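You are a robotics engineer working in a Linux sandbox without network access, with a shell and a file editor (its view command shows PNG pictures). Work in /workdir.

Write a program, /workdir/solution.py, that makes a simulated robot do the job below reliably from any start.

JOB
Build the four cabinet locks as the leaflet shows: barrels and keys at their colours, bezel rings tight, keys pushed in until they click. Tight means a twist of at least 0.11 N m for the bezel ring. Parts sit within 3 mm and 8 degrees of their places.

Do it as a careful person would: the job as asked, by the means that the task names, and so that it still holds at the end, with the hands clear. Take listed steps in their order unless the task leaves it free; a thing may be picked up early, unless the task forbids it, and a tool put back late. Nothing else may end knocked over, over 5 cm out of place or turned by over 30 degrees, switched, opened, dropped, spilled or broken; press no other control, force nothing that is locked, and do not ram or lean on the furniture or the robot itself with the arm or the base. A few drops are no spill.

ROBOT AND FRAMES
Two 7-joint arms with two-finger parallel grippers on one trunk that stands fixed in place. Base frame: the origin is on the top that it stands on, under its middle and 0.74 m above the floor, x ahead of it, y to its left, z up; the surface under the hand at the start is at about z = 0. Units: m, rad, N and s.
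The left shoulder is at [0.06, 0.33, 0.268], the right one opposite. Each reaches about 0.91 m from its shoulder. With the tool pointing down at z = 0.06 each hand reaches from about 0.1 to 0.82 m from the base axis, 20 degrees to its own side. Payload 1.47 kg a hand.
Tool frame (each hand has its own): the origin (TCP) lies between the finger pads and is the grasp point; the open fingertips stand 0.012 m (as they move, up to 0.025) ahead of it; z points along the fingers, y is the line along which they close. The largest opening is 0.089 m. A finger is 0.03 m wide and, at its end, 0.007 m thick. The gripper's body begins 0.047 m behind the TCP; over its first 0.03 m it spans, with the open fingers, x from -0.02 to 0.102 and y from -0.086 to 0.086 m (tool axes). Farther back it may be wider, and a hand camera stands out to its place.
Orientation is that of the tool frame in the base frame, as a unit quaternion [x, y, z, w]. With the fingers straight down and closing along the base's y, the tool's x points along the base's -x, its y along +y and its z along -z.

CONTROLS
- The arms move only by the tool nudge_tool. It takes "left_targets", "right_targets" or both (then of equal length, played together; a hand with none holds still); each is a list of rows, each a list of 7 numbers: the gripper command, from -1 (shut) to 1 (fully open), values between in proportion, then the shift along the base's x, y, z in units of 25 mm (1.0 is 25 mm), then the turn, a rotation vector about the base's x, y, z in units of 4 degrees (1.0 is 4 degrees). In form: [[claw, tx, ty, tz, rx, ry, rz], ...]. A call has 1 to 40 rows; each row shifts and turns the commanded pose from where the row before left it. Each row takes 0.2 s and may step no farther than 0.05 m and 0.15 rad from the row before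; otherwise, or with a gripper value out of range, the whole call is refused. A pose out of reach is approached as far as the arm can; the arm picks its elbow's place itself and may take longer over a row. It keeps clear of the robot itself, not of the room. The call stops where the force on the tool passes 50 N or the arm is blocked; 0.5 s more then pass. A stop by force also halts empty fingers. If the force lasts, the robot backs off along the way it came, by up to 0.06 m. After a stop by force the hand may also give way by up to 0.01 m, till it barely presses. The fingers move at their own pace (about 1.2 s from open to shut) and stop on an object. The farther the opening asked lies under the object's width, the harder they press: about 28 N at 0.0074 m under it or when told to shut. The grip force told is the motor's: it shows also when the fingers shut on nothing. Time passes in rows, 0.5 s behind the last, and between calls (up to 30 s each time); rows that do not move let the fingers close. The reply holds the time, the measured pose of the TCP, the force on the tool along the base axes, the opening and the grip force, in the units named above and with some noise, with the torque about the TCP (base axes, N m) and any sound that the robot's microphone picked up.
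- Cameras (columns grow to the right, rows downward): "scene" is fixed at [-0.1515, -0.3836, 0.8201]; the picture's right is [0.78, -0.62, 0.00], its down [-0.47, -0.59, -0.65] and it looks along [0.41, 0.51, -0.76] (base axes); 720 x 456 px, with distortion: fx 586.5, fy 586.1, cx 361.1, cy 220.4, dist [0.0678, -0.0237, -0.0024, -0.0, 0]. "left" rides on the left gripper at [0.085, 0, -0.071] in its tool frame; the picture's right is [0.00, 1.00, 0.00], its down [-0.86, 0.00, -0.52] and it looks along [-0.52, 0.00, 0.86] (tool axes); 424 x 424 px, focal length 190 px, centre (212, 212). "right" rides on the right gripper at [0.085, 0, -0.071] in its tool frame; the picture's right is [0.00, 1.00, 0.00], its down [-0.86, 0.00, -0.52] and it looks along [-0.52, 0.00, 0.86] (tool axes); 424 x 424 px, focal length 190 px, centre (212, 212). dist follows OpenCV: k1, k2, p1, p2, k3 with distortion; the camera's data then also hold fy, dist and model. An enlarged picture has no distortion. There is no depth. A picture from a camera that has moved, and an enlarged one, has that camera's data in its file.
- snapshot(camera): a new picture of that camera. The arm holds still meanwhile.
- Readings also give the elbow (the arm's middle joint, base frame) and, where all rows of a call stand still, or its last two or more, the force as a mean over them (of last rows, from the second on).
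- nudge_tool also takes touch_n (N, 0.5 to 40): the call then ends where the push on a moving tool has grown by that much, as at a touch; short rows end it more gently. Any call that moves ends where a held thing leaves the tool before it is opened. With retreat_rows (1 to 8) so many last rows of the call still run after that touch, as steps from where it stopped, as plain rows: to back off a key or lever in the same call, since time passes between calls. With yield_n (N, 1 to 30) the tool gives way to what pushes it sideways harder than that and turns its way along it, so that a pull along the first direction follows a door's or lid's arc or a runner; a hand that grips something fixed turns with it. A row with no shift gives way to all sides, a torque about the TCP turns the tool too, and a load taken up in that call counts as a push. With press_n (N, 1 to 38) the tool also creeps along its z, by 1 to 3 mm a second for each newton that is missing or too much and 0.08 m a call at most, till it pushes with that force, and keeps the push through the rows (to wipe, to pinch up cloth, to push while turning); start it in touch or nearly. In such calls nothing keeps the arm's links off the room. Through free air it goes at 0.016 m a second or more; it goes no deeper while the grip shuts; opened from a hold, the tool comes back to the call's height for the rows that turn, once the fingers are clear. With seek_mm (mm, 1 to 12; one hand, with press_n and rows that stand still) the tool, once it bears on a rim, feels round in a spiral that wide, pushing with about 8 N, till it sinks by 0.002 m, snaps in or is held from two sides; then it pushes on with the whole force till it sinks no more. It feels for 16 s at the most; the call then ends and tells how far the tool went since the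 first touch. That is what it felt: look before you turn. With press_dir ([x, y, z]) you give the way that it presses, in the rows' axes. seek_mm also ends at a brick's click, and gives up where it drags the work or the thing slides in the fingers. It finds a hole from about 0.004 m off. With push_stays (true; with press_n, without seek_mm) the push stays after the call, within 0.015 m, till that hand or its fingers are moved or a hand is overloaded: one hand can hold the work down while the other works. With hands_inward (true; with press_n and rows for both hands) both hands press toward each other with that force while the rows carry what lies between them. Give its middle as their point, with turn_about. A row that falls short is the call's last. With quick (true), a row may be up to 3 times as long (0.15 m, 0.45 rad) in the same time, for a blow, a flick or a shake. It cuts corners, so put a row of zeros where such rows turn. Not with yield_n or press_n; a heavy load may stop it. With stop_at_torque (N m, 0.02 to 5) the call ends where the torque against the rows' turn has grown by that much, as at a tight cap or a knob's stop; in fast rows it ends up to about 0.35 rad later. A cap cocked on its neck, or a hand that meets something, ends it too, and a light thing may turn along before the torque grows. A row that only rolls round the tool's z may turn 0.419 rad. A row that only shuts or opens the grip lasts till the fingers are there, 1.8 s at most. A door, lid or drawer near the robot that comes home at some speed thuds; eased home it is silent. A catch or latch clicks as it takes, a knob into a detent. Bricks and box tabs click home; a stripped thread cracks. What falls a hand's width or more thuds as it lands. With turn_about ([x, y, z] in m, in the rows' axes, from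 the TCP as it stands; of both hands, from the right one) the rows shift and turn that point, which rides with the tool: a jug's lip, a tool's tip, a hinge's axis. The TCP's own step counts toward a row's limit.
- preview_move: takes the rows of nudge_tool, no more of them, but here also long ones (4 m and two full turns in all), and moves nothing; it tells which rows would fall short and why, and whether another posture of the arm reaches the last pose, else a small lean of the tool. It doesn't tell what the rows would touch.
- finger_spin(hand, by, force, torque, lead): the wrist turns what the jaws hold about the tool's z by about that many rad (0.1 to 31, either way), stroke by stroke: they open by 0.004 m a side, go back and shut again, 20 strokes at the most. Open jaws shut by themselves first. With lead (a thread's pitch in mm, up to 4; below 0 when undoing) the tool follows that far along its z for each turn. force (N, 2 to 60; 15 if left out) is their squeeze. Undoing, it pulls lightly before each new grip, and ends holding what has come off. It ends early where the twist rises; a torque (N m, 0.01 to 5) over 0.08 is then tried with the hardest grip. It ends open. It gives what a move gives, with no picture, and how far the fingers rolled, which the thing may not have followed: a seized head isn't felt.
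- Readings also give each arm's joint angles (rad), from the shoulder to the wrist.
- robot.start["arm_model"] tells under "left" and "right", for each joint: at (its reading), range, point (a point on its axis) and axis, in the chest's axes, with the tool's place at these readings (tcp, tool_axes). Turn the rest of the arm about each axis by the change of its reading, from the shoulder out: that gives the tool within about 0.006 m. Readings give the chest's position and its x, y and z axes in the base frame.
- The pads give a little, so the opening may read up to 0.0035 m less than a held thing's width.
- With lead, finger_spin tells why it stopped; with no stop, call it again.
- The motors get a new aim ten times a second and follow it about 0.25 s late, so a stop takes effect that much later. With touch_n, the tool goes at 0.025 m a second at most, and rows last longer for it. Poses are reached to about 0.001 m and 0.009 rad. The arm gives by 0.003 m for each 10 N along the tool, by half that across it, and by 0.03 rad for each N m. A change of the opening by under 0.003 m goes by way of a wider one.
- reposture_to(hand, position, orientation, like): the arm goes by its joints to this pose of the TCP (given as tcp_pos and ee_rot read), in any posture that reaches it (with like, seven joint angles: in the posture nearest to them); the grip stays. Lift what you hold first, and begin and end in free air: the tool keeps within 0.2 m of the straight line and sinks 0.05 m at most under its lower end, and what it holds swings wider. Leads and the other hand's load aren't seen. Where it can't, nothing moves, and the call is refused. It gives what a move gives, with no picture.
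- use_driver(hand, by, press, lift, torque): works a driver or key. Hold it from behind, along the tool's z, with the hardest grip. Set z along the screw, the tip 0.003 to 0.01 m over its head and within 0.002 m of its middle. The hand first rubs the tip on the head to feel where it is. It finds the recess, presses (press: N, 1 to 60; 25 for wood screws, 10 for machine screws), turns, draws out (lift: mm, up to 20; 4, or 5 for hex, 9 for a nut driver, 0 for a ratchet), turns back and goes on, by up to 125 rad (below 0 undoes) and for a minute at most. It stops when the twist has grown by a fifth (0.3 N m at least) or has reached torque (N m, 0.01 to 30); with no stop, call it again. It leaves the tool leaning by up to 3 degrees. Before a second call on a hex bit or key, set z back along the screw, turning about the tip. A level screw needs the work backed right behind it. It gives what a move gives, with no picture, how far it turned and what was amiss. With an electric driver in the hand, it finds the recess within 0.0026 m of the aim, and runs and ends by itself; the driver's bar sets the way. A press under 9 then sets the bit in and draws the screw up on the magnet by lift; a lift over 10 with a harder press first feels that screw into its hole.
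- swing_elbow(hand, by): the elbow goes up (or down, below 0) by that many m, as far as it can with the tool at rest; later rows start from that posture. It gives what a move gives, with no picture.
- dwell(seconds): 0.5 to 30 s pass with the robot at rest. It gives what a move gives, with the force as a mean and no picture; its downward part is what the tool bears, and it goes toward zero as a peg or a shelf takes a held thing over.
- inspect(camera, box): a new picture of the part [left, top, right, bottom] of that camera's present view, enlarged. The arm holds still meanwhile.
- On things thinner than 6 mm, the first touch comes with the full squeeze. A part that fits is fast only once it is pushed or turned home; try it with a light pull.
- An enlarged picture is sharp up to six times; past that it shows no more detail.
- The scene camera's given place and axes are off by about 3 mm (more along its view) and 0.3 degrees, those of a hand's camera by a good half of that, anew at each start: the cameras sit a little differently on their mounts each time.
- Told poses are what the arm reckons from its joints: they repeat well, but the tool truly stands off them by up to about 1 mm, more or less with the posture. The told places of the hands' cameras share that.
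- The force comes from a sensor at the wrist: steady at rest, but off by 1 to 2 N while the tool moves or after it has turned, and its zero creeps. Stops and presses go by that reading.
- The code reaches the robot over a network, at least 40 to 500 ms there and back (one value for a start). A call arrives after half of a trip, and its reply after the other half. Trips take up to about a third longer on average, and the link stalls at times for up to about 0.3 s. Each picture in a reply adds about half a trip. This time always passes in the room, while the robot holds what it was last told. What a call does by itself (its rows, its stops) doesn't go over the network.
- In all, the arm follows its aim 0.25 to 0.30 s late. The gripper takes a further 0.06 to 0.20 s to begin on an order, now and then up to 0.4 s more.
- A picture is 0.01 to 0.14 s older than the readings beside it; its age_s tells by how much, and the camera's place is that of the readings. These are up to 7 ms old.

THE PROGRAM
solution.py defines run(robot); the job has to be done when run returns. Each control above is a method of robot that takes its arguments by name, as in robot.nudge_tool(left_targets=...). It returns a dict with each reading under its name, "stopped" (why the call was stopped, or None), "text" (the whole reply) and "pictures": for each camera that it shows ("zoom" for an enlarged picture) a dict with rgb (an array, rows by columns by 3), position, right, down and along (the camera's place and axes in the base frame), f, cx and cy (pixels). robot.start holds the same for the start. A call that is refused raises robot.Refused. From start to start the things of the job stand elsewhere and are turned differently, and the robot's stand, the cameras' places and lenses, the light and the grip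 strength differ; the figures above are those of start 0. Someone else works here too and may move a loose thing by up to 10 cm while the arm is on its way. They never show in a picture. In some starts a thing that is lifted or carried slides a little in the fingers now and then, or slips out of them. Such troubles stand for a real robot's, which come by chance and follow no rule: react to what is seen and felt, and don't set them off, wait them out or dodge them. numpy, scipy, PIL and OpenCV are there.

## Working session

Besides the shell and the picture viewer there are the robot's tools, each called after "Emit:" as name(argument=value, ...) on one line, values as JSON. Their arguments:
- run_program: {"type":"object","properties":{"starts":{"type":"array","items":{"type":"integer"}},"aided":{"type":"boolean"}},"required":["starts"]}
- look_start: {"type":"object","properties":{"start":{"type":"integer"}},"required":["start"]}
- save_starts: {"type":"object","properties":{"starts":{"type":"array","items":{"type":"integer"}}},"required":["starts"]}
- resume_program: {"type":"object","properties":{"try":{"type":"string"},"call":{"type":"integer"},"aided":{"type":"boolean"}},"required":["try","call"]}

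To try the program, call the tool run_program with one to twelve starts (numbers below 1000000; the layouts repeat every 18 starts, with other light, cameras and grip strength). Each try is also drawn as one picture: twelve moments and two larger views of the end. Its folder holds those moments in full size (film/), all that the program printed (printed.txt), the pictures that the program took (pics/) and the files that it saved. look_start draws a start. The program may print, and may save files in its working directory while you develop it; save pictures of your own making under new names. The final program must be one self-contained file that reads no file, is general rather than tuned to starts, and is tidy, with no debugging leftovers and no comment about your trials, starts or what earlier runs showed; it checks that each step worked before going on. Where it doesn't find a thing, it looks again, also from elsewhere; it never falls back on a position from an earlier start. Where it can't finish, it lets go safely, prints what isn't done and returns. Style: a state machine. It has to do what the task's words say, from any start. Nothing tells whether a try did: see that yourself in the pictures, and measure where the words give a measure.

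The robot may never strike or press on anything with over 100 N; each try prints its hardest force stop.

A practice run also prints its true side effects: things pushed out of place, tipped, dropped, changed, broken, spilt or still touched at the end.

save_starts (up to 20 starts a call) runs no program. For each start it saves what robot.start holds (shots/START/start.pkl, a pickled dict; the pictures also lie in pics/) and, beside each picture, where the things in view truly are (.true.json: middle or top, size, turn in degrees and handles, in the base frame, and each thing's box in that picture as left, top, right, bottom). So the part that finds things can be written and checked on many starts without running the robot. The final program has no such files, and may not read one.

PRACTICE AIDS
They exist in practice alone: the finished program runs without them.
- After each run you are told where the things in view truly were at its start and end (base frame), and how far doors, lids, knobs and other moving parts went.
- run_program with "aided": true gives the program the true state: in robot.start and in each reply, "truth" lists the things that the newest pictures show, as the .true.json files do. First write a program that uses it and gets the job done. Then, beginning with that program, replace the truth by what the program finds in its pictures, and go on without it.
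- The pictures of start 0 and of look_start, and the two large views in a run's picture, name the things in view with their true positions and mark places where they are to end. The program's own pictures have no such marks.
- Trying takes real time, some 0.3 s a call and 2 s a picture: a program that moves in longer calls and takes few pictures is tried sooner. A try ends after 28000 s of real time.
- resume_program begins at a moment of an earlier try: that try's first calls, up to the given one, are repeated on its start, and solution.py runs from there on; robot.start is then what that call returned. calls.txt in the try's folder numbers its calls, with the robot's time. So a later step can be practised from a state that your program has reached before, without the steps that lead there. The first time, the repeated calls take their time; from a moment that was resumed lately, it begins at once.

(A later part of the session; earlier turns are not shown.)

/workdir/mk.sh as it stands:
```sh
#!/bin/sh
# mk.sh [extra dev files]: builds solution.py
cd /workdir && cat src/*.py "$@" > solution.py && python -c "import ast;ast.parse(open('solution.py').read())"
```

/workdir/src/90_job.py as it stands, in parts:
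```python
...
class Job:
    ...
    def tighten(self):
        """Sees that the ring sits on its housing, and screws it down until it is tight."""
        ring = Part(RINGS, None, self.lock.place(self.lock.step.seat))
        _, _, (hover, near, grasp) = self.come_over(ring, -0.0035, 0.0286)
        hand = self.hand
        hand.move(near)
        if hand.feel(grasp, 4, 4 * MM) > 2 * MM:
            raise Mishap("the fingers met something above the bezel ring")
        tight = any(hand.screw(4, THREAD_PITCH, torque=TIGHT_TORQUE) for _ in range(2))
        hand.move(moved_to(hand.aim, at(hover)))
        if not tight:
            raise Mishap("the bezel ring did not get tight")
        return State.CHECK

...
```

```bash
cd /workdir; cp -r src /tmp/src_012; grep -v -e "note\|examined" runs/012_start55/trace.txt | cut -c7-230 | awk 'NR<60 || NR>150' | head -230
```

```text
    0 SURVEY #0 None None
    8   REFUSED reposture_to it found no way there; nothing moved
   80   fixture [295.6, -2.1, 0.0] tilt 0.0 yaw 0.1 ['red', 'yellow', 'green', 'blue']
  304 PICK #135 red housing
  310   grasp left [235.1, 61.6, 44.5] tilt 180.0 yaw 23.5 held [0.0, -0.0, 27.0] tilt 180.0 yaw 105.0 q [0.93, -0.32, 0.06, 2.73, 0.02, 0.74, 1.38]
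  310   sight #137 housing [-0.3, -0.5, -0.0] 0.88
  313   feel #139 left -0.6 off [0.1, -0.2] F [-0.2, -0.3, 0.2] w 29.6
  314   shut 21.2 F [-0.2, -0.1, 0.4]
  316 CARRY #142 red housing
  316   fit_spin 0.89 yaw -62.6
  316   load #143 [0.2, 0.2, 0.2] swing 0.3 True
  320 INSERT #144 red housing
  320   fit_spin 0.44 yaw -0.2
  320   load #145 [0.1, -0.0, 0.2] swing 0.2 True
  320   sight #146 nest [-0.3, 0.3, -0.0] 0.87
  324   ! 148 nudge_tool stopped in row 10 (left hand): the force on the tool changed by as much as was asked; the commanded pose now lies on the row's line, as far along as the tool got 
  324   feel #148 left 2.4 off [0.1, -0.3] F [-0.4, 0.1, 0.3] w 21.2
  327 CHECK #151 red housing
  330   check #154 housing [-0.1, -0.3, 0.8] tilt 0.5 yaw -2.5 0.82
  330 PICK #154 yellow housing
  333   grasp left [395.1, 1.5, 44.5] tilt 180.0 yaw 7.1 held [0.0, 0.0, 27.0] tilt 180.0 yaw 120.0 q [0.72, 0.15, 0.06, 2.21, -0.01, 0.78, 0.9]
  335   sight #157 housing [-0.2, -0.3, -0.0] 0.86
  338   feel #159 left -0.7 off [-0.1, -0.1] F [0.3, 0.3, -0.1] w 30.4
  340   shut 21.2 F [0.3, 0.3, 0.3]
  342 CARRY #162 yellow housing
  342   fit_spin 0.80 yaw -48.8
  342   load #163 [-0.4, 0.6, 0.1] swing 0.4 True
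  344 INSERT #164 yellow housing
  344   fit_spin 0.70 yaw -18.2
  344   load #165 [-0.1, -0.3, 0.2] swing 0.1 True
  344   sight #166 nest [-0.4, 0.3, -0.0] 0.84
  348   feel #168 left 2.7 off [0.1, -0.7] F [-1.6, 1.1, 5.4] w 21.2
  352 CHECK #171 yellow housing
  355   check #174 housing [-0.3, 0.9, 0.3] tilt 0.5 yaw -6.4 0.86
  355 PICK #174 green housing
  356   grasp left [416.2, 67.4, 44.5] tilt 180.0 yaw -17.1 held [0.0, -0.0, 27.0] tilt 180.0 yaw 90.0 q [0.61, 0.08, 0.03, 2.3, 0.0, 0.76, 0.33]
  357   sight #177 housing [-0.2, -0.0, -0.0] 0.84
  360   feel #179 left 0.3 off [-0.0, 0.4] F [0.5, -0.1, 0.1] w 30.4
  362   shut 20.8 F [0.4, -0.1, 0.3]
  364 CARRY #182 green housing
  364   fit_spin 0.83 yaw -65.2
  364   load #183 [-0.3, 0.5, 0.4] swing 0.3 True
  367 INSERT #184 green housing
  367   fit_spin 0.77 yaw 0.4
  367   load #185 [-0.3, -0.2, 0.1] swing 0.1 True
  367   sight #186 nest [-0.6, 0.3, -0.0] 0.84
  371   feel #188 left 2.4 off [0.1, -0.4] F [-1.1, 1.3, 4.3] w 20.8
  374 CHECK #191 green housing
  377   check #194 housing [-0.7, 0.8, -0.1] tilt 0.6 yaw -5.2 0.86
  377 PICK #194 blue housing
  379   grasp left [463.4, 128.8, 44.5] tilt 180.0 yaw -62.5 held [-0.0, 0.0, 27.0] tilt 180.0 yaw 45.0 q [0.46, 0.1, -0.0, 2.27, 0.01, 0.77, -0.63]
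  380   sight #197 housing [0.1, -0.3, 0.0] 0.81
  384   feel #199 left -1.1 off [0.0, -0.2] F [0.3, 0.1, -0.1] w 30.0
  385   shut 21.2 F [0.6, 0.3, 0.1]
  387   ! 202 nudge_tool stopped in row 2 (left hand): the held thing left the tool; the commanded pose is now the measured one 
  387 MISHAP the left hand was stopped: stopped in row 2 (left hand): the held thing left the tool; the commanded pose is now the measured one
  387 RECOVER #202 blue housing
  396 SEARCH #208 blue housing
  396 PICK #208 blue housing
  540   load #327 [-0.1, 0.7, -0.1] swing 0.4 True
  541 INSERT #328 blue blue barrel
  541   fit_spin 0.82 yaw 3.1
  541   load #329 [0.3, -0.3, 0.1] swing 0.4 True
  541   sight #330 housing [-0.4, -0.1, -0.0] 0.91
  546   feel #332 left -0.3 off [0.2, -0.1] F [0.2, 0.2, -0.5] w 14.5
  549 CHECK #335 blue blue barrel
  552   check #338 blue barrel [-0.2, 0.4, -0.0] tilt 0.3 yaw 0.4 0.80
  552   fit_spin 0.83 yaw 11.3
  552   fit_spin 0.85 yaw 11.5
  552 TURN_BARREL #338 blue blue barrel
  554   sight #341 blue barrel [-0.3, 0.4, 0.0] 0.80
  554   fit_spin 0.85 yaw 11.6
  564   ! 344 nudge_tool stopped in row 33 (left hand): the force on the tool changed by as much as was asked; the commanded pose now lies on the row's line, as far along as the tool got 
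  564   feel #344 left 1.4 off [0.3, -0.4] F [-0.5, 0.7, 0.7] w 17.6
  566   shut 14.7 F [-0.4, 0.2, 0.1]
  571 CHECK #350 blue blue barrel
  574   check #353 blue barrel [-0.2, 0.3, 0.3] tilt 0.3 yaw -1.3 0.80
  574   fit_spin 0.85 yaw 3.3
  574   fit_spin 0.84 yaw 2.9
  574 PICK #353 red bezel ring
  576   grasp left [362.9, 261.4, 36.0] tilt 180.0 yaw 71.5 held [0.0, -0.0, 21.5] tilt 180.0 yaw 135.0 q [0.21, -0.34, 0.01, 2.77, 0.01, 0.71, 1.46]
  577   sight #356 bezel ring [-0.1, -0.6, 0.0] 0.91
  581   feel #358 left -0.3 off [-0.2, 0.3] F [0.2, 0.0, -0.1] w 37.2
  582   shut 28.3 F [-0.1, 0.2, 0.1]
  584 CARRY #361 red bezel ring
  584   load #362 [-0.3, 0.4, -0.1] swing 0.2 False
  586 INSERT #363 red bezel ring
  586   load #364 [0.1, -0.1, 0.1] swing 0.3 False
  586   sight #365 red barrel [-0.4, -0.7, 0.0] 0.85
  590   ! 367 nudge_tool stopped in row 7 (left hand): the force on the tool changed by as much as was asked; the commanded pose now lies on the row's line, as far along as the tool got 
  590   feel #367 left 2.7 off [0.2, -0.4] F [0.3, -0.1, 0.0] w 28.3
  593 TIGHTEN #370 red bezel ring
  595   sight #373 bezel ring [-0.5, -0.1, 0.0] 0.90
  599   feel #375 left -0.7 off [0.2, 0.2] F [0.0, -0.3, 0.0] w 36.7
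  672   ! 376 finger_spin the twist at the wrist rose to the torque asked for 
  672   spin fingers rolled: 18.78 | strokes: 8 | stopped: the twist at the wrist rose to the torque asked for -1.44 [0.295, 0.082, 0.0644]
  674 CHECK #377 red bezel ring
  677   check #380 bezel ring [-0.6, 0.4, 0.5] tilt 1.5 yaw -0.6 0.89
  677 PICK #380 yellow bezel ring
  679   grasp left [237.6, 331.2, 30.3] tilt 165.0 yaw -0.8 held [1.2, -0.0, 24.3] tilt 165.0 yaw 75.5 q [0.0, -0.56, -0.0, 2.91, -0.0, 1.05, -0.01]
  681   sight #383 bezel ring [-1.7, 0.2, 0.0] 0.89
  684   feel #385 left -0.7 off [-0.1, 0.1] F [-0.2, 0.3, 0.0] w 37.6
  686   shut 28.8 F [-0.1, 0.2, -0.1]
  688 CARRY #388 yellow bezel ring
  688   load #389 [-0.1, 0.6, -0.1] swing 0.6 False
  691 INSERT #390 yellow bezel ring
  691   load #391 [-0.2, -0.4, -0.0] swing 0.1 False
  691   sight #392 yellow barrel [-0.6, 1.5, 0.0] 0.80
  695   ! 394 nudge_tool stopped in row 7 (left hand): the force on the tool changed by as much as was asked; the commanded pose now lies on the row's line, as far along as the tool got 
  695   feel #394 left 3.0 off [-0.2, -0.4] F [-0.2, -0.2, 0.2] w 28.8
  698 TIGHTEN #397 yellow bezel ring
  700   sight #400 bezel ring [-0.3, 0.4, 0.0] 0.88
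  703   feel #402 left -0.5 off [0.4, -0.4] F [0.1, -0.3, 0.1] w 38.0
  769   spin fingers rolled: 18.5 | strokes: 7 -2.662 [0.2954, 0.0263, 0.0666]
  791   ! 404 finger_spin the twist at the wrist rose to the torque asked for 
  791   spin fingers rolled: 0.175 | strokes: 2 | stopped: the twist at the wrist rose to the torque asked for 0.084 [0.295, 0.0262, 0.0665]
  792 CHECK #405 yellow bezel ring
  795   check #408 bezel ring [-0.5, 0.8, 0.7] tilt 2.3 yaw 1.0 0.73
  795 PICK #408 green bezel ring
  797   grasp left [499.1, 277.3, 28.0] tilt 180.0 yaw -99.8 held [0.0, 0.0, 21.5] tilt 180.0 yaw -0.0 q [0.12, 0.11, 0.0, 2.32, 0.0, 0.71, -1.63]
  798   sight #411 bezel ring [-0.0, 0.3, 0.0] 0.89
  802   feel #413 left -0.9 off [0.3, -0.4] F [-0.2, -0.1, 0.4] w 37.2
  803   shut 28.8 F [0.4, -0.1, 2.1]
  805 CARRY #416 green bezel ring
  805   load #417 [0.4, 0.2, 0.1] swing 0.3 False
  807 INSERT #418 green bezel ring
  807   load #419 [-0.9, -0.1, -0.0] swing 0.4 False
  807   sight #420 green barrel [-0.2, 0.9, 0.0] 0.77
  811   ! 422 nudge_tool stopped in row 7 (left hand): the force on the tool changed by as much as was asked; the commanded pose now lies on the row's line, as far along as the tool got 
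  811   feel #422 left 2.8 off [0.3, -0.3] F [-0.3, 0.2, 0.4] w 28.8
  814 TIGHTEN #425 green bezel ring
  816   sight #428 bezel ring [-0.8, 0.5, 0.0] 0.89
  819   feel #430 left -0.4 off [-0.1, -0.5] F [-0.2, 0.4, 0.1] w 38.0
  883   spin fingers rolled: 17.453 | strokes: 7 -2.709 [0.2949, -0.029, 0.0669]
  908   ! 432 finger_spin the twist at the wrist rose to the torque asked for 
  908   spin fingers rolled: 1.536 | strokes: 3 | stopped: the twist at the wrist rose to the torque asked for -0.379 [0.2955, -0.0297, 0.0658]
  909   landed off [-1.0, 0.6, -0.3]
  909 CHECK #433 green bezel ring
  912   posture off [ 0.99 -0.02  0.    2.32  0.    0.84  0.99] [ 0.37 -0.02  0.62  2.31  0.01  0.84  0.98]
  912   check #436 bezel ring [-0.4, 0.6, 1.0] tilt 1.5 yaw 0.7 0.82
  912 PICK #436 blue bezel ring
  914   grasp left [313.2, 385.4, 28.0] tilt 180.0 yaw 71.0 held [0.0, -0.0, 21.5] tilt 180.0 yaw -165.0 q [-0.23, -0.53, 0.01, 2.94, 0.01, 0.73, 1.01]
  916   sight #439 bezel ring [-0.0, -0.3, 0.0] 0.89
  919   feel #441 left 0.1 off [-0.1, -0.4] F [0.0, -0.2, -0.1] w 38.0
  920   shut 28.8 F [-0.2, -0.3, -0.4]
  922 CARRY #444 blue bezel ring
  922   load #445 [-0.2, 0.1, -0.1] swing 0.3 False
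  925 INSERT #446 blue bezel ring
  925   load #447 [0.3, 0.2, 0.2] swing 0.1 False
  925   sight #448 blue barrel [-0.3, 0.1, 0.0] 0.87
  929   ! 450 nudge_tool stopped in row 7 (left hand): the force on the tool changed by as much as was asked; the commanded pose now lies on the row's line, as far along as the tool got 
  929   feel #450 left 2.3 off [-0.0, -0.3] F [0.0, 0.0, 0.3] w 28.8
  932 TIGHTEN #453 blue bezel ring
  934   sight #456 bezel ring [-0.2, 0.7, 0.0] 0.90
  938   feel #458 left -0.2 off [0.7, -0.6] F [-0.3, -0.6, 0.2] w 38.0
 1011   ! 459 finger_spin the twist at the wrist rose to the torque asked for 
 1011   spin fingers rolled: 18.57 | strokes: 8 | stopped: the twist at the wrist rose to the torque asked for -1.063 [0.2953, -0.0861, 0.0672]
 1012 CHECK #460 blue bezel ring
 1015   check #463 bezel ring [-0.4, 0.6, 0.6] tilt 1.2 yaw -0.5 0.89
 1015 PICK #463 red red key
 1017   grasp left [298.0, -265.7, 66.0] tilt 180.0 yaw 0.2 held [-0.0, -0.0, 18.0] tilt 180.0 yaw -0.0 q [1.19, 0.68, 0.01, 1.35, -0.01, 1.12, 1.2]
 1018   sight #466 red key [-0.5, 0.3, 0.0] 0.62
 1022   feel #468 left -0.4 off [0.2, 0.0] F [0.2, 0.1, 0.1] w 15.1
 1023   shut 6.3 F [0.3, -1.8, -0.2]
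 1025 CARRY #471 red red key
 1025   load #472 [-0.3, 0.8, 0.0] swing 0.2 True
 1028 INSERT #473 red red key
 1028   load #474 [-0.2, -0.1, 0.0] swing 0.2 True
 1028   sight #475 bezel ring [-0.9, 0.4, 0.0] 0.84
 1028   fit_spin 0.83 yaw 0.3
 1033   ! 477 nudge_tool None heard: snap
 1033   feel #477 left 4.9 off [0.7, -1.2] F [-1.2, 2.1, 11.4] w 6.3
 1037 CHECK #480 red red key
 1040   check #483 red key [0.1, 0.5, 0.3] tilt 1.0 yaw 0.6 0.79
 1040 PICK #483 yellow yellow key
 1044   grasp right [405.7, -265.6, 66.0] tilt 180.0 yaw -0.2 held [-0.0, 0.0, 18.0] tilt 180.0 yaw -0.0 q [0.18, -0.26, 0.0, 2.6, -0.0, 0.8, 0.19]
 1046   sight #487 yellow key [0.6, -1.0, 0.0] 0.51
 1049   feel #489 left -0.5 off [0.7, -0.1] F [0.0, -0.1, 0.0] w 15.1
 1051   shut 6.3 F [0.0, 0.0, 0.0]
 1053 CARRY #492 yellow yellow key
 1053   load #493 [-0.3, 0.6, -0.1] swing 0.4 True
 1055 INSERT #494 yellow yellow key
 1055   load #495 [0.7, 0.5, 0.2] swing 0.5 True
 1055   sight #496 bezel ring [0.5, -0.4, 0.0] 0.81
 1055   fit_spin 0.83 yaw -2.3
 1060   ! 498 nudge_tool None heard: snap
 1060   feel #498 left 2.4 off [1.0, 0.3] F [-1.1, -1.5, 4.9] w 6.3
 1064 CHECK #501 yellow yellow key
 1067   check #504 yellow key [1.3, 0.1, 0.6] tilt 1.9 yaw -1.7 0.75
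 1067 PICK #504 green green key
 1073   grasp left [244.2, -265.6, 66.0] tilt 180.0 yaw 0.2 held [0.0, 0.0, 18.0] tilt 180.0 yaw -0.0 q [1.26, 0.61, 0.02, 1.46, -0.01, 1.07, 1.28]
 1074   sight #508 green key [-0.2, 0.3, 0.0] 0.64
 1077   feel #510 left -0.3 off [0.3, 0.3] F [0.1, -0.1, 0.2] w 14.7
 1079   shut 6.3 F [0.2, -2.1, -0.2]
 1081 CARRY #513 green green key
 1081   load #514 [-0.5, 0.8, -0.0] swing 0.1 True
 1083 INSERT #515 green green key
 1083   load #516 [0.1, -0.2, 0.1] swing 0.1 True
 1083   sight #517 bezel ring [-0.8, 1.0, 0.0] 0.86
 1083   fit_spin 0.83 yaw 0.5
 1088   ! 519 nudge_tool None heard: snap
 1088   feel #519 left 2.5 off [0.5, -0.4] F [0.2, 0.7, 5.1] w 6.3
 1092 CHECK #522 green green key
 1095   check #525 green key [0.0, 0.7, 0.7] tilt 1.6 yaw 0.6 0.80
 1095 PICK #525 blue blue key
 1100   grasp right [351.9, -265.4, 66.0] tilt 180.0 yaw 0.1 held [-0.0, -0.0, 18.0] tilt 180.0 yaw -0.0 q [0.21, -0.46, 0.01, 2.76, 0.01, 0.84, 0.21]
 1100   sight #529 blue key [0.3, -1.4, 0.0] 0.57
 1104   feel #531 left -0.6 off [0.2, -0.0] F [-0.2, -0.3, 0.7] w 14.7
 1105   shut 6.3 F [0.0, -0.1, 0.5]
 1107 CARRY #534 blue blue key
 1107   load #535 [0.3, 0.7, 0.1] swing 0.3 True
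 1109 INSERT #536 blue blue key
 1109   load #537 [-0.2, 0.5, 0.0] swing 0.5 True
 1109   sight #538 bezel ring [-0.0, -0.6, 0.0] 0.83
 1109   fit_spin 0.81 yaw 0.0
 1114   ! 540 nudge_tool None heard: snap
 1114   feel #540 left 2.3 off [0.9, 0.1] F [-1.3, -1.2, 6.3] w 6.3
 1118 CHECK #543 blue blue key
 1121   check #546 blue key [1.0, -0.1, -0.2] tilt 1.0 yaw -0.0 0.73
 1121 FINISH #546 blue blue key
 1126 END mishaps 1 cpu 221 MB 270 [4, 4, 4, 4]
```

View /workdir/runs/012_start55/film.png

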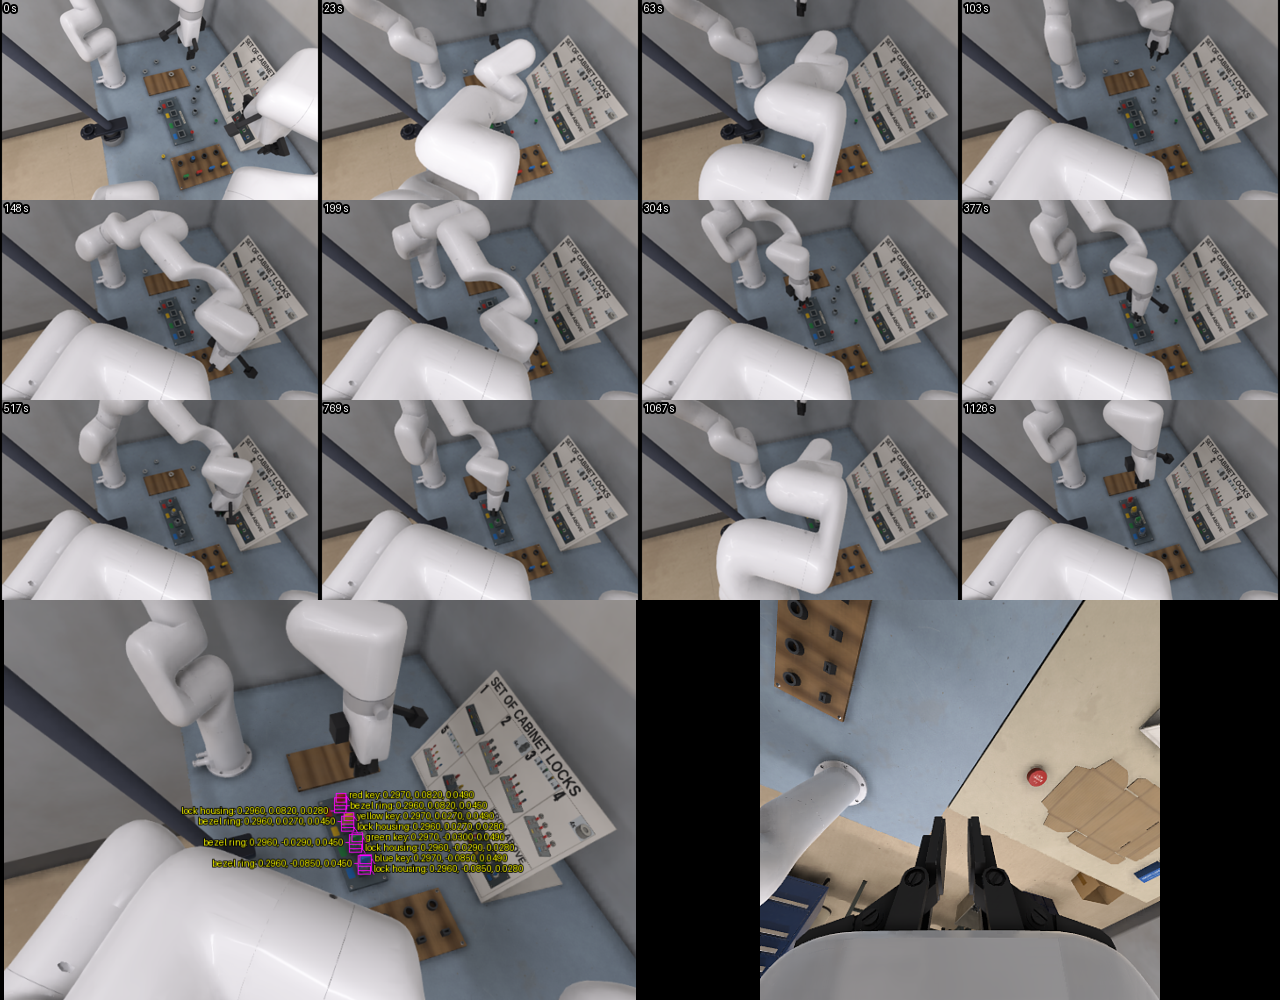

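```bash
cd /workdir && ls runs/012_start55; grep -v -e "note\|examined" runs/012_start55/trace.txt | cut -c7-150 | awk 'NR>=60 && NR<=150' | grep -v "sight\|grasp\|shut\|load #"; echo; grep -v "note\|examined\|sight\|grasp\|shut\|load #\|CARRY\|PICK\|CHECK" runs/012_start57/trace.txt | cut -c7-140 | sed 's/stopped in row.*the force on the.*/TOUCH/'
```

```text
calls.txt
film
film.png
pics
printed.txt
solution.py
trace.txt
views.pkl
  403   feel #213 left -0.5 off [0.0, 0.1] F [-0.2, 0.0, 0.1] w 30.0
  406 CARRY #216 blue housing
  406   fit_spin 0.88 yaw -17.1
  410 INSERT #218 blue housing
  410   fit_spin 0.69 yaw 0.4
  414   feel #222 left 2.4 off [0.3, -0.0] F [-1.3, 2.3, 4.7] w 21.2
  417 CHECK #225 blue housing
  420   check #228 housing [-0.0, -0.2, 0.7] tilt 0.6 yaw -5.3 0.85
  420 PICK #228 red red barrel
  426   feel #233 left -0.7 off [0.0, -0.1] F [0.1, -0.1, 0.1] w 23.1
  429 CARRY #236 red red barrel
  429   fit_spin 0.82 yaw 75.8
  432 INSERT #238 red red barrel
  432   fit_spin 0.84 yaw 3.2
  436   feel #242 left -0.5 off [-0.0, 0.2] F [0.3, 0.2, -0.3] w 14.5
  439 CHECK #245 red red barrel
  442   check #248 red barrel [-0.4, -0.0, 0.5] tilt 0.9 yaw 1.1 0.74
  442   fit_spin 0.84 yaw -2.4
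  442   fit_spin 0.84 yaw -2.2
  442 TURN_BARREL #248 red red barrel
  444   fit_spin 0.83 yaw -2.2
  454   feel #254 left 1.2 off [0.5, -0.4] F [-0.7, 0.0, 2.2] w 18.5
  460 CHECK #260 red red barrel
  463   check #263 red barrel [-0.4, -0.1, 0.3] tilt 0.4 yaw -0.9 0.79
  463   fit_spin 0.82 yaw 2.9
  463   fit_spin 0.84 yaw 2.9
  463 PICK #263 yellow yellow barrel
  471   feel #268 left 0.4 off [0.1, 0.3] F [0.0, -0.3, -0.4] w 23.1
  474 CARRY #271 yellow yellow barrel
  474   fit_spin 0.84 yaw -44.4
  476 INSERT #273 yellow yellow barrel
  476   fit_spin 0.85 yaw 3.2
  480   feel #277 left -0.3 off [0.1, -0.3] F [-0.6, 0.1, -0.2] w 14.5
  484 CHECK #280 yellow yellow barrel
  487   check #283 yellow barrel [-0.3, 0.8, 0.6] tilt 1.4 yaw 3.5 0.70
  487   fit_spin 0.85 yaw 8.8
  487   fit_spin 0.85 yaw 8.8
  487 TURN_BARREL #283 yellow yellow barrel
  489   fit_spin 0.84 yaw 8.8
  498   ! 289 nudge_tool stopped in row 33 (left hand): the force on the tool changed by as much as was asked; the commanded pose now lies on th
  498   feel #289 left 1.2 off [-0.1, -0.1] F [-0.1, 0.0, 0.1] w 18.5
  504 CHECK #295 yellow yellow barrel
  507   check #298 yellow barrel [-0.3, 0.8, 0.6] tilt 1.7 yaw 2.0 0.69
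  507   fit_spin 0.85 yaw 3.4
  507   fit_spin 0.85 yaw 3.6
  507 PICK #298 green green barrel
  514   feel #303 left -0.6 off [0.1, 0.3] F [0.3, 0.1, 0.0] w 23.1
  517 CARRY #306 green green barrel
  517   fit_spin 0.83 yaw -22.9
  519 INSERT #308 green green barrel
  519   fit_spin 0.83 yaw 3.0
  524   feel #312 left -0.4 off [0.0, -0.2] F [0.0, -0.2, -0.1] w 14.5
  527 CHECK #315 green green barrel
  530   check #318 green barrel [-0.2, 0.9, 0.5] tilt 0.4 yaw -0.1 0.80
  530   fit_spin 0.84 yaw 7.0
  530   fit_spin 0.82 yaw 7.2
  530 PICK #318 blue blue barrel
  536   feel #323 left 0.2 off [-0.0, -0.3] F [0.2, 0.2, -0.1] w 23.1
  540 CARRY #326 blue blue barrel
  540   fit_spin 0.80 yaw 0.4

    0 SURVEY #0 None None
   89   fixture [295.8, 48.4, 0.0] tilt 0.0 yaw -0.1 ['red', 'yellow', 'green', 'blue']
  285   feel #126 left -0.6 off [-0.0, -0.1] F [0.3, 0.1, 0.5] w 29.6
  289   fit_spin 0.74 yaw -48.0
  291 INSERT #131 red housing
  291   fit_spin 0.41 yaw 0.4
  296   ! 135 nudge_tool TOUCH
  296   feel #135 left 3.1 off [0.4, -0.2] F [-0.6, 0.1, 0.5] w 21.2
  302   check #141 housing [0.5, -0.3, -0.2] tilt 0.6 yaw -3.4 0.77
  309   feel #146 left -0.8 off [0.1, -0.1] F [-0.1, -0.2, 0.2] w 30.4
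  313   fit_spin 0.72 yaw 25.3
  314 INSERT #151 yellow housing
  314   fit_spin 0.67 yaw -0.6
  318   ! 155 nudge_tool TOUCH
  318   feel #155 left 11.1 off [-0.1, -0.3] F [0.0, 0.3, 0.7] w 21.2
  323   ! 158 nudge_tool TOUCH
  323   feel #158 left 2.8 off [0.0, -0.1] F [-0.1, -0.1, 0.6] w 21.2
  330   check #164 housing [0.7, -0.3, 0.0] tilt 0.4 yaw -3.0 0.82
  337   feel #169 left 0.2 off [-0.3, 0.0] F [0.5, -0.1, 0.3] w 30.4
  341   fit_spin 0.78 yaw 48.6
  343 INSERT #174 green housing
  343   fit_spin 0.65 yaw -5.4
  348   ! 178 nudge_tool TOUCH
  348   feel #178 left 3.2 off [-0.2, -0.0] F [-0.1, 0.6, 0.6] w 21.2
  354   check #184 housing [0.2, -0.4, 0.1] tilt 0.3 yaw -2.7 0.83
  362   feel #189 left 0.5 off [0.4, -0.2] F [-0.3, -0.1, 0.0] w 30.4
  365   fit_spin 0.76 yaw -27.2
  368 INSERT #194 blue housing
  368   fit_spin 0.74 yaw -0.2
  373   ! 198 nudge_tool TOUCH
  373   feel #198 left 2.7 off [-0.3, 0.1] F [-0.2, 0.0, 0.6] w 21.2
  379   check #204 housing [0.8, 0.0, -0.2] tilt 0.2 yaw -4.6 0.82
  386   feel #209 left 0.4 off [0.2, -0.0] F [0.2, -0.2, 0.2] w 23.2
  390   fit_spin 0.80 yaw 79.9
  393 INSERT #214 red red barrel
  393   fit_spin 0.79 yaw 2.9
  398   feel #218 left -0.5 off [0.2, 0.2] F [0.1, 0.3, -0.5] w 13.9
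  405   check #224 red barrel [0.9, -0.3, 0.3] tilt 0.3 yaw -2.9 0.77
  405   fit_spin 0.83 yaw -1.3
  405   fit_spin 0.85 yaw -1.1
  405 TURN_BARREL #224 red red barrel
  407   fit_spin 0.84 yaw -1.0
  417   ! 230 nudge_tool TOUCH
  417   feel #230 left 1.5 off [-0.1, -0.1] F [0.3, -0.1, 0.8] w 18.0
  427   check #239 red barrel [0.6, -0.2, -0.1] tilt 0.6 yaw -3.8 0.73
  427   fit_spin 0.84 yaw 3.0
  427   fit_spin 0.82 yaw 3.1
  433   feel #244 left -1.1 off [-0.1, 0.0] F [0.0, -0.2, 0.2] w 23.5
  437   fit_spin 0.82 yaw -51.1
  439 INSERT #249 yellow yellow barrel
  439   fit_spin 0.81 yaw 2.7
  444   feel #253 left -0.1 off [0.0, -0.3] F [-0.1, 0.0, -0.3] w 14.5
  451   check #259 yellow barrel [0.6, -0.7, 0.3] tilt 0.1 yaw -1.4 0.78
  451   fit_spin 0.84 yaw -7.9
  451   fit_spin 0.85 yaw -7.7
  451 TURN_BARREL #259 yellow yellow barrel
  453   fit_spin 0.85 yaw -7.7
  463   ! 265 nudge_tool TOUCH
  463   feel #265 left 1.9 off [0.0, -0.1] F [-0.2, 0.2, 1.2] w 18.0
  473   check #274 yellow barrel [0.5, -0.7, -0.6] tilt 0.5 yaw -3.7 0.77
  473   fit_spin 0.84 yaw 2.3
  473   fit_spin 0.82 yaw 2.5
  479   feel #279 left -0.8 off [-0.1, -0.2] F [0.0, -0.3, 0.1] w 23.5
  483   fit_spin 0.79 yaw 13.1
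  484 INSERT #284 green green barrel
  484   fit_spin 0.80 yaw 3.1
  489   feel #288 left -0.7 off [-0.1, 0.1] F [0.2, -0.2, -0.4] w 13.9
  496   check #294 green barrel [0.1, -0.5, 0.3] tilt 0.2 yaw -0.4 0.75
  496   fit_spin 0.83 yaw 2.6
  496   fit_spin 0.83 yaw 2.7
  503   feel #299 left 0.0 off [0.3, 0.0] F [-0.3, 0.2, 0.4] w 22.9
  506   fit_spin 0.83 yaw -29.0
  508 INSERT #304 blue blue barrel
  508   fit_spin 0.83 yaw 2.9
  513   feel #308 left 1.0 off [-0.2, -0.3] F [-0.3, 0.2, -0.1] w 14.5
  520   check #314 blue barrel [0.6, -0.7, 0.1] tilt 1.3 yaw 1.3 0.72
  520   fit_spin 0.84 yaw 1.8
  520   fit_spin 0.83 yaw 2.0
  529   feel #319 left 0.3 off [-0.1, -0.0] F [0.2, 0.2, 0.1] w 37.1
  534 INSERT #324 red bezel ring
  538   ! 328 nudge_tool TOUCH
  538   feel #328 left 2.9 off [-0.3, -0.1] F [-0.1, 0.3, 0.8] w 28.1
  541 TIGHTEN #331 red bezel ring
  547   feel #336 left -0.5 off [-0.0, -0.1] F [-0.2, 0.5, 0.3] w 37.7
  611   spin fingers rolled: 17.453 | strokes: 7 -2.841 [0.2962, 0.1321, 0.0672]
  635   ! 338 finger_spin the twist at the wrist rose to the torque asked for 
  635   spin fingers rolled: 1.588 | strokes: 3 | stopped: the twist at the wrist rose to the torque asked for -1.648 [0.2961, 0.1323,
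  639   check #342 bezel ring [0.2, 0.7, -0.0] tilt 2.0 yaw -0.9 0.85
  646   feel #347 left -0.0 off [0.2, -0.0] F [0.2, 0.1, 0.2] w 37.1
  652 INSERT #352 yellow bezel ring
  656   ! 356 nudge_tool TOUCH
  656   feel #356 left 4.6 off [0.8, 0.3] F [0.0, -0.5, -0.1] w 28.7
  660 TIGHTEN #359 yellow bezel ring
  666   feel #364 left -0.8 off [0.2, -0.5] F [-0.4, -0.1, -0.2] w 38.0
  730   spin fingers rolled: 17.977 | strokes: 7 -2.779 [0.2962, 0.0764, 0.0658]
  753   ! 366 finger_spin the twist at the wrist rose to the torque asked for 
  753   spin fingers rolled: 0.716 | strokes: 2 | stopped: the twist at the wrist rose to the torque asked for 0.326 [0.2958, 0.076, 0
  757   check #370 bezel ring [0.3, -0.3, -0.0] tilt 1.4 yaw 1.4 0.76
  766   feel #375 left 0.6 off [0.4, 0.1] F [0.2, 0.1, -0.3] w 37.7
  772 INSERT #380 green bezel ring
  775   ! 384 nudge_tool TOUCH
  775   feel #384 left 3.1 off [0.1, 0.2] F [0.1, -0.2, 0.2] w 28.4
  779 TIGHTEN #387 green bezel ring
  785   feel #392 left -0.6 off [-0.0, 0.2] F [-0.1, 0.0, 0.1] w 37.7
  850   spin fingers rolled: 17.977 | strokes: 7 -2.649 [0.2966, 0.0203, 0.0663]
  873   ! 394 finger_spin the twist at the wrist rose to the torque asked for 
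  873   spin fingers rolled: 0.698 | strokes: 2 | stopped: the twist at the wrist rose to the torque asked for 0.478 [0.2971, 0.0192, 
  878   check #398 bezel ring [0.4, -0.3, 0.1] tilt 1.6 yaw 0.2 0.79
  888   feel #403 left -0.4 off [-0.2, -0.5] F [-0.1, 0.1, 0.1] w 37.1
  895 INSERT #408 blue bezel ring
  899   ! 412 nudge_tool TOUCH
  899   feel #412 left 3.2 off [0.4, 0.0] F [0.3, 0.2, 0.9] w 28.4
  902 TIGHTEN #415 blue bezel ring
  908   feel #420 left -0.3 off [-0.1, -0.5] F [0.1, -0.1, 0.0] w 37.7
  981   ! 421 finger_spin the twist at the wrist rose to the torque asked for 
  981   spin fingers rolled: 18.78 | strokes: 8 | stopped: the twist at the wrist rose to the torque asked for -1.223 [0.2959, -0.0355
  986   posture off [ 1.   -0.    0.    2.3  -0.    0.84  0.3 ] [ 0.43 -0.    0.57  2.3   0.    0.84  0.3 ]
  986   check #425 bezel ring [0.6, 0.5, 0.1] tilt 1.9 yaw -0.2 0.86
  993   feel #430 left -0.2 off [0.2, 0.0] F [-0.2, 0.6, 0.1] w 15.1
  999 INSERT #435 red red key
  999   fit_spin 0.83 yaw -0.3
 1005   ! 439 nudge_tool None heard: snap
 1005   feel #439 left 4.4 off [0.7, -0.1] F [-1.5, 1.1, 9.4] w 6.4
 1012   check #445 red key [0.7, 0.2, -0.4] tilt 1.2 yaw -0.1 0.79
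 1022   feel #451 left -0.6 off [0.5, 0.4] F [-0.1, 0.0, 0.2] w 14.8
 1028 INSERT #456 yellow yellow key
 1028   fit_spin 0.81 yaw 2.7
 1034   ! 460 nudge_tool None heard: snap
 1034   feel #460 left 2.6 off [0.8, 0.6] F [0.0, -1.0, 4.8] w 6.4
 1040   check #466 yellow key [-0.1, 0.2, -0.5] tilt 2.6 yaw 1.7 0.81
 1051   feel #472 left -0.6 off [-0.1, -0.3] F [0.1, -0.1, 0.1] w 14.8
 1056 INSERT #477 green green key
 1056   fit_spin 0.82 yaw -1.7
 1062   ! 481 nudge_tool None heard: snap
 1062   feel #481 left 2.5 off [0.8, 0.2] F [-0.7, 2.1, 5.3] w 6.4
 1070   check #487 green key [1.1, -1.0, 0.6] tilt 0.3 yaw -1.7 0.77
 1078   feel #492 left -0.4 off [0.1, -0.2] F [0.2, 0.0, 0.4] w 14.8
 1083 INSERT #497 blue blue key
 1083   fit_spin 0.83 yaw 1.5
 1089   ! 501 nudge_tool None heard: snap
 1089   feel #501 left 2.4 off [-0.3, -0.7] F [-2.0, 1.4, 6.2] w 6.4
 1096   check #507 blue key [0.5, 0.2, 0.0] tilt 4.8 yaw 2.8 0.79
 1096 FINISH #507 blue blue key
 1101 END mishaps 0 cpu 127 MB 261 [4, 4, 4, 4]
```

```bash
cd /workdir && sed -i 's/hand.screw(4, THREAD_PITCH/hand.screw(4.9, THREAD_PITCH/' src/90_job.py && ./mk.sh dev/trace.py
cat > dev/sum.sh <<'EOF'
#!/bin/bash
# short summary of traces of a run
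for d in /workdir/runs/$1_*; do echo "== $(basename $d) layout $(( ${d##*start} % 18 ))"; grep -E "MISHAP|END|Error|SEARCH|SET_ASIDE|REFUSED|heard: [^s]|File" $d/trace.txt | cut -c7-170 | sed 's/stopped in row [0-9]* ([a-z]* hand): //'; cat $d/printed.txt; done
EOF
chmod +x dev/sum.sh; df -h /workdir | tail -1; du -sh runs
```

```text
/dev/vda        252G  2.6G   79G   4% /
962M	runs
```

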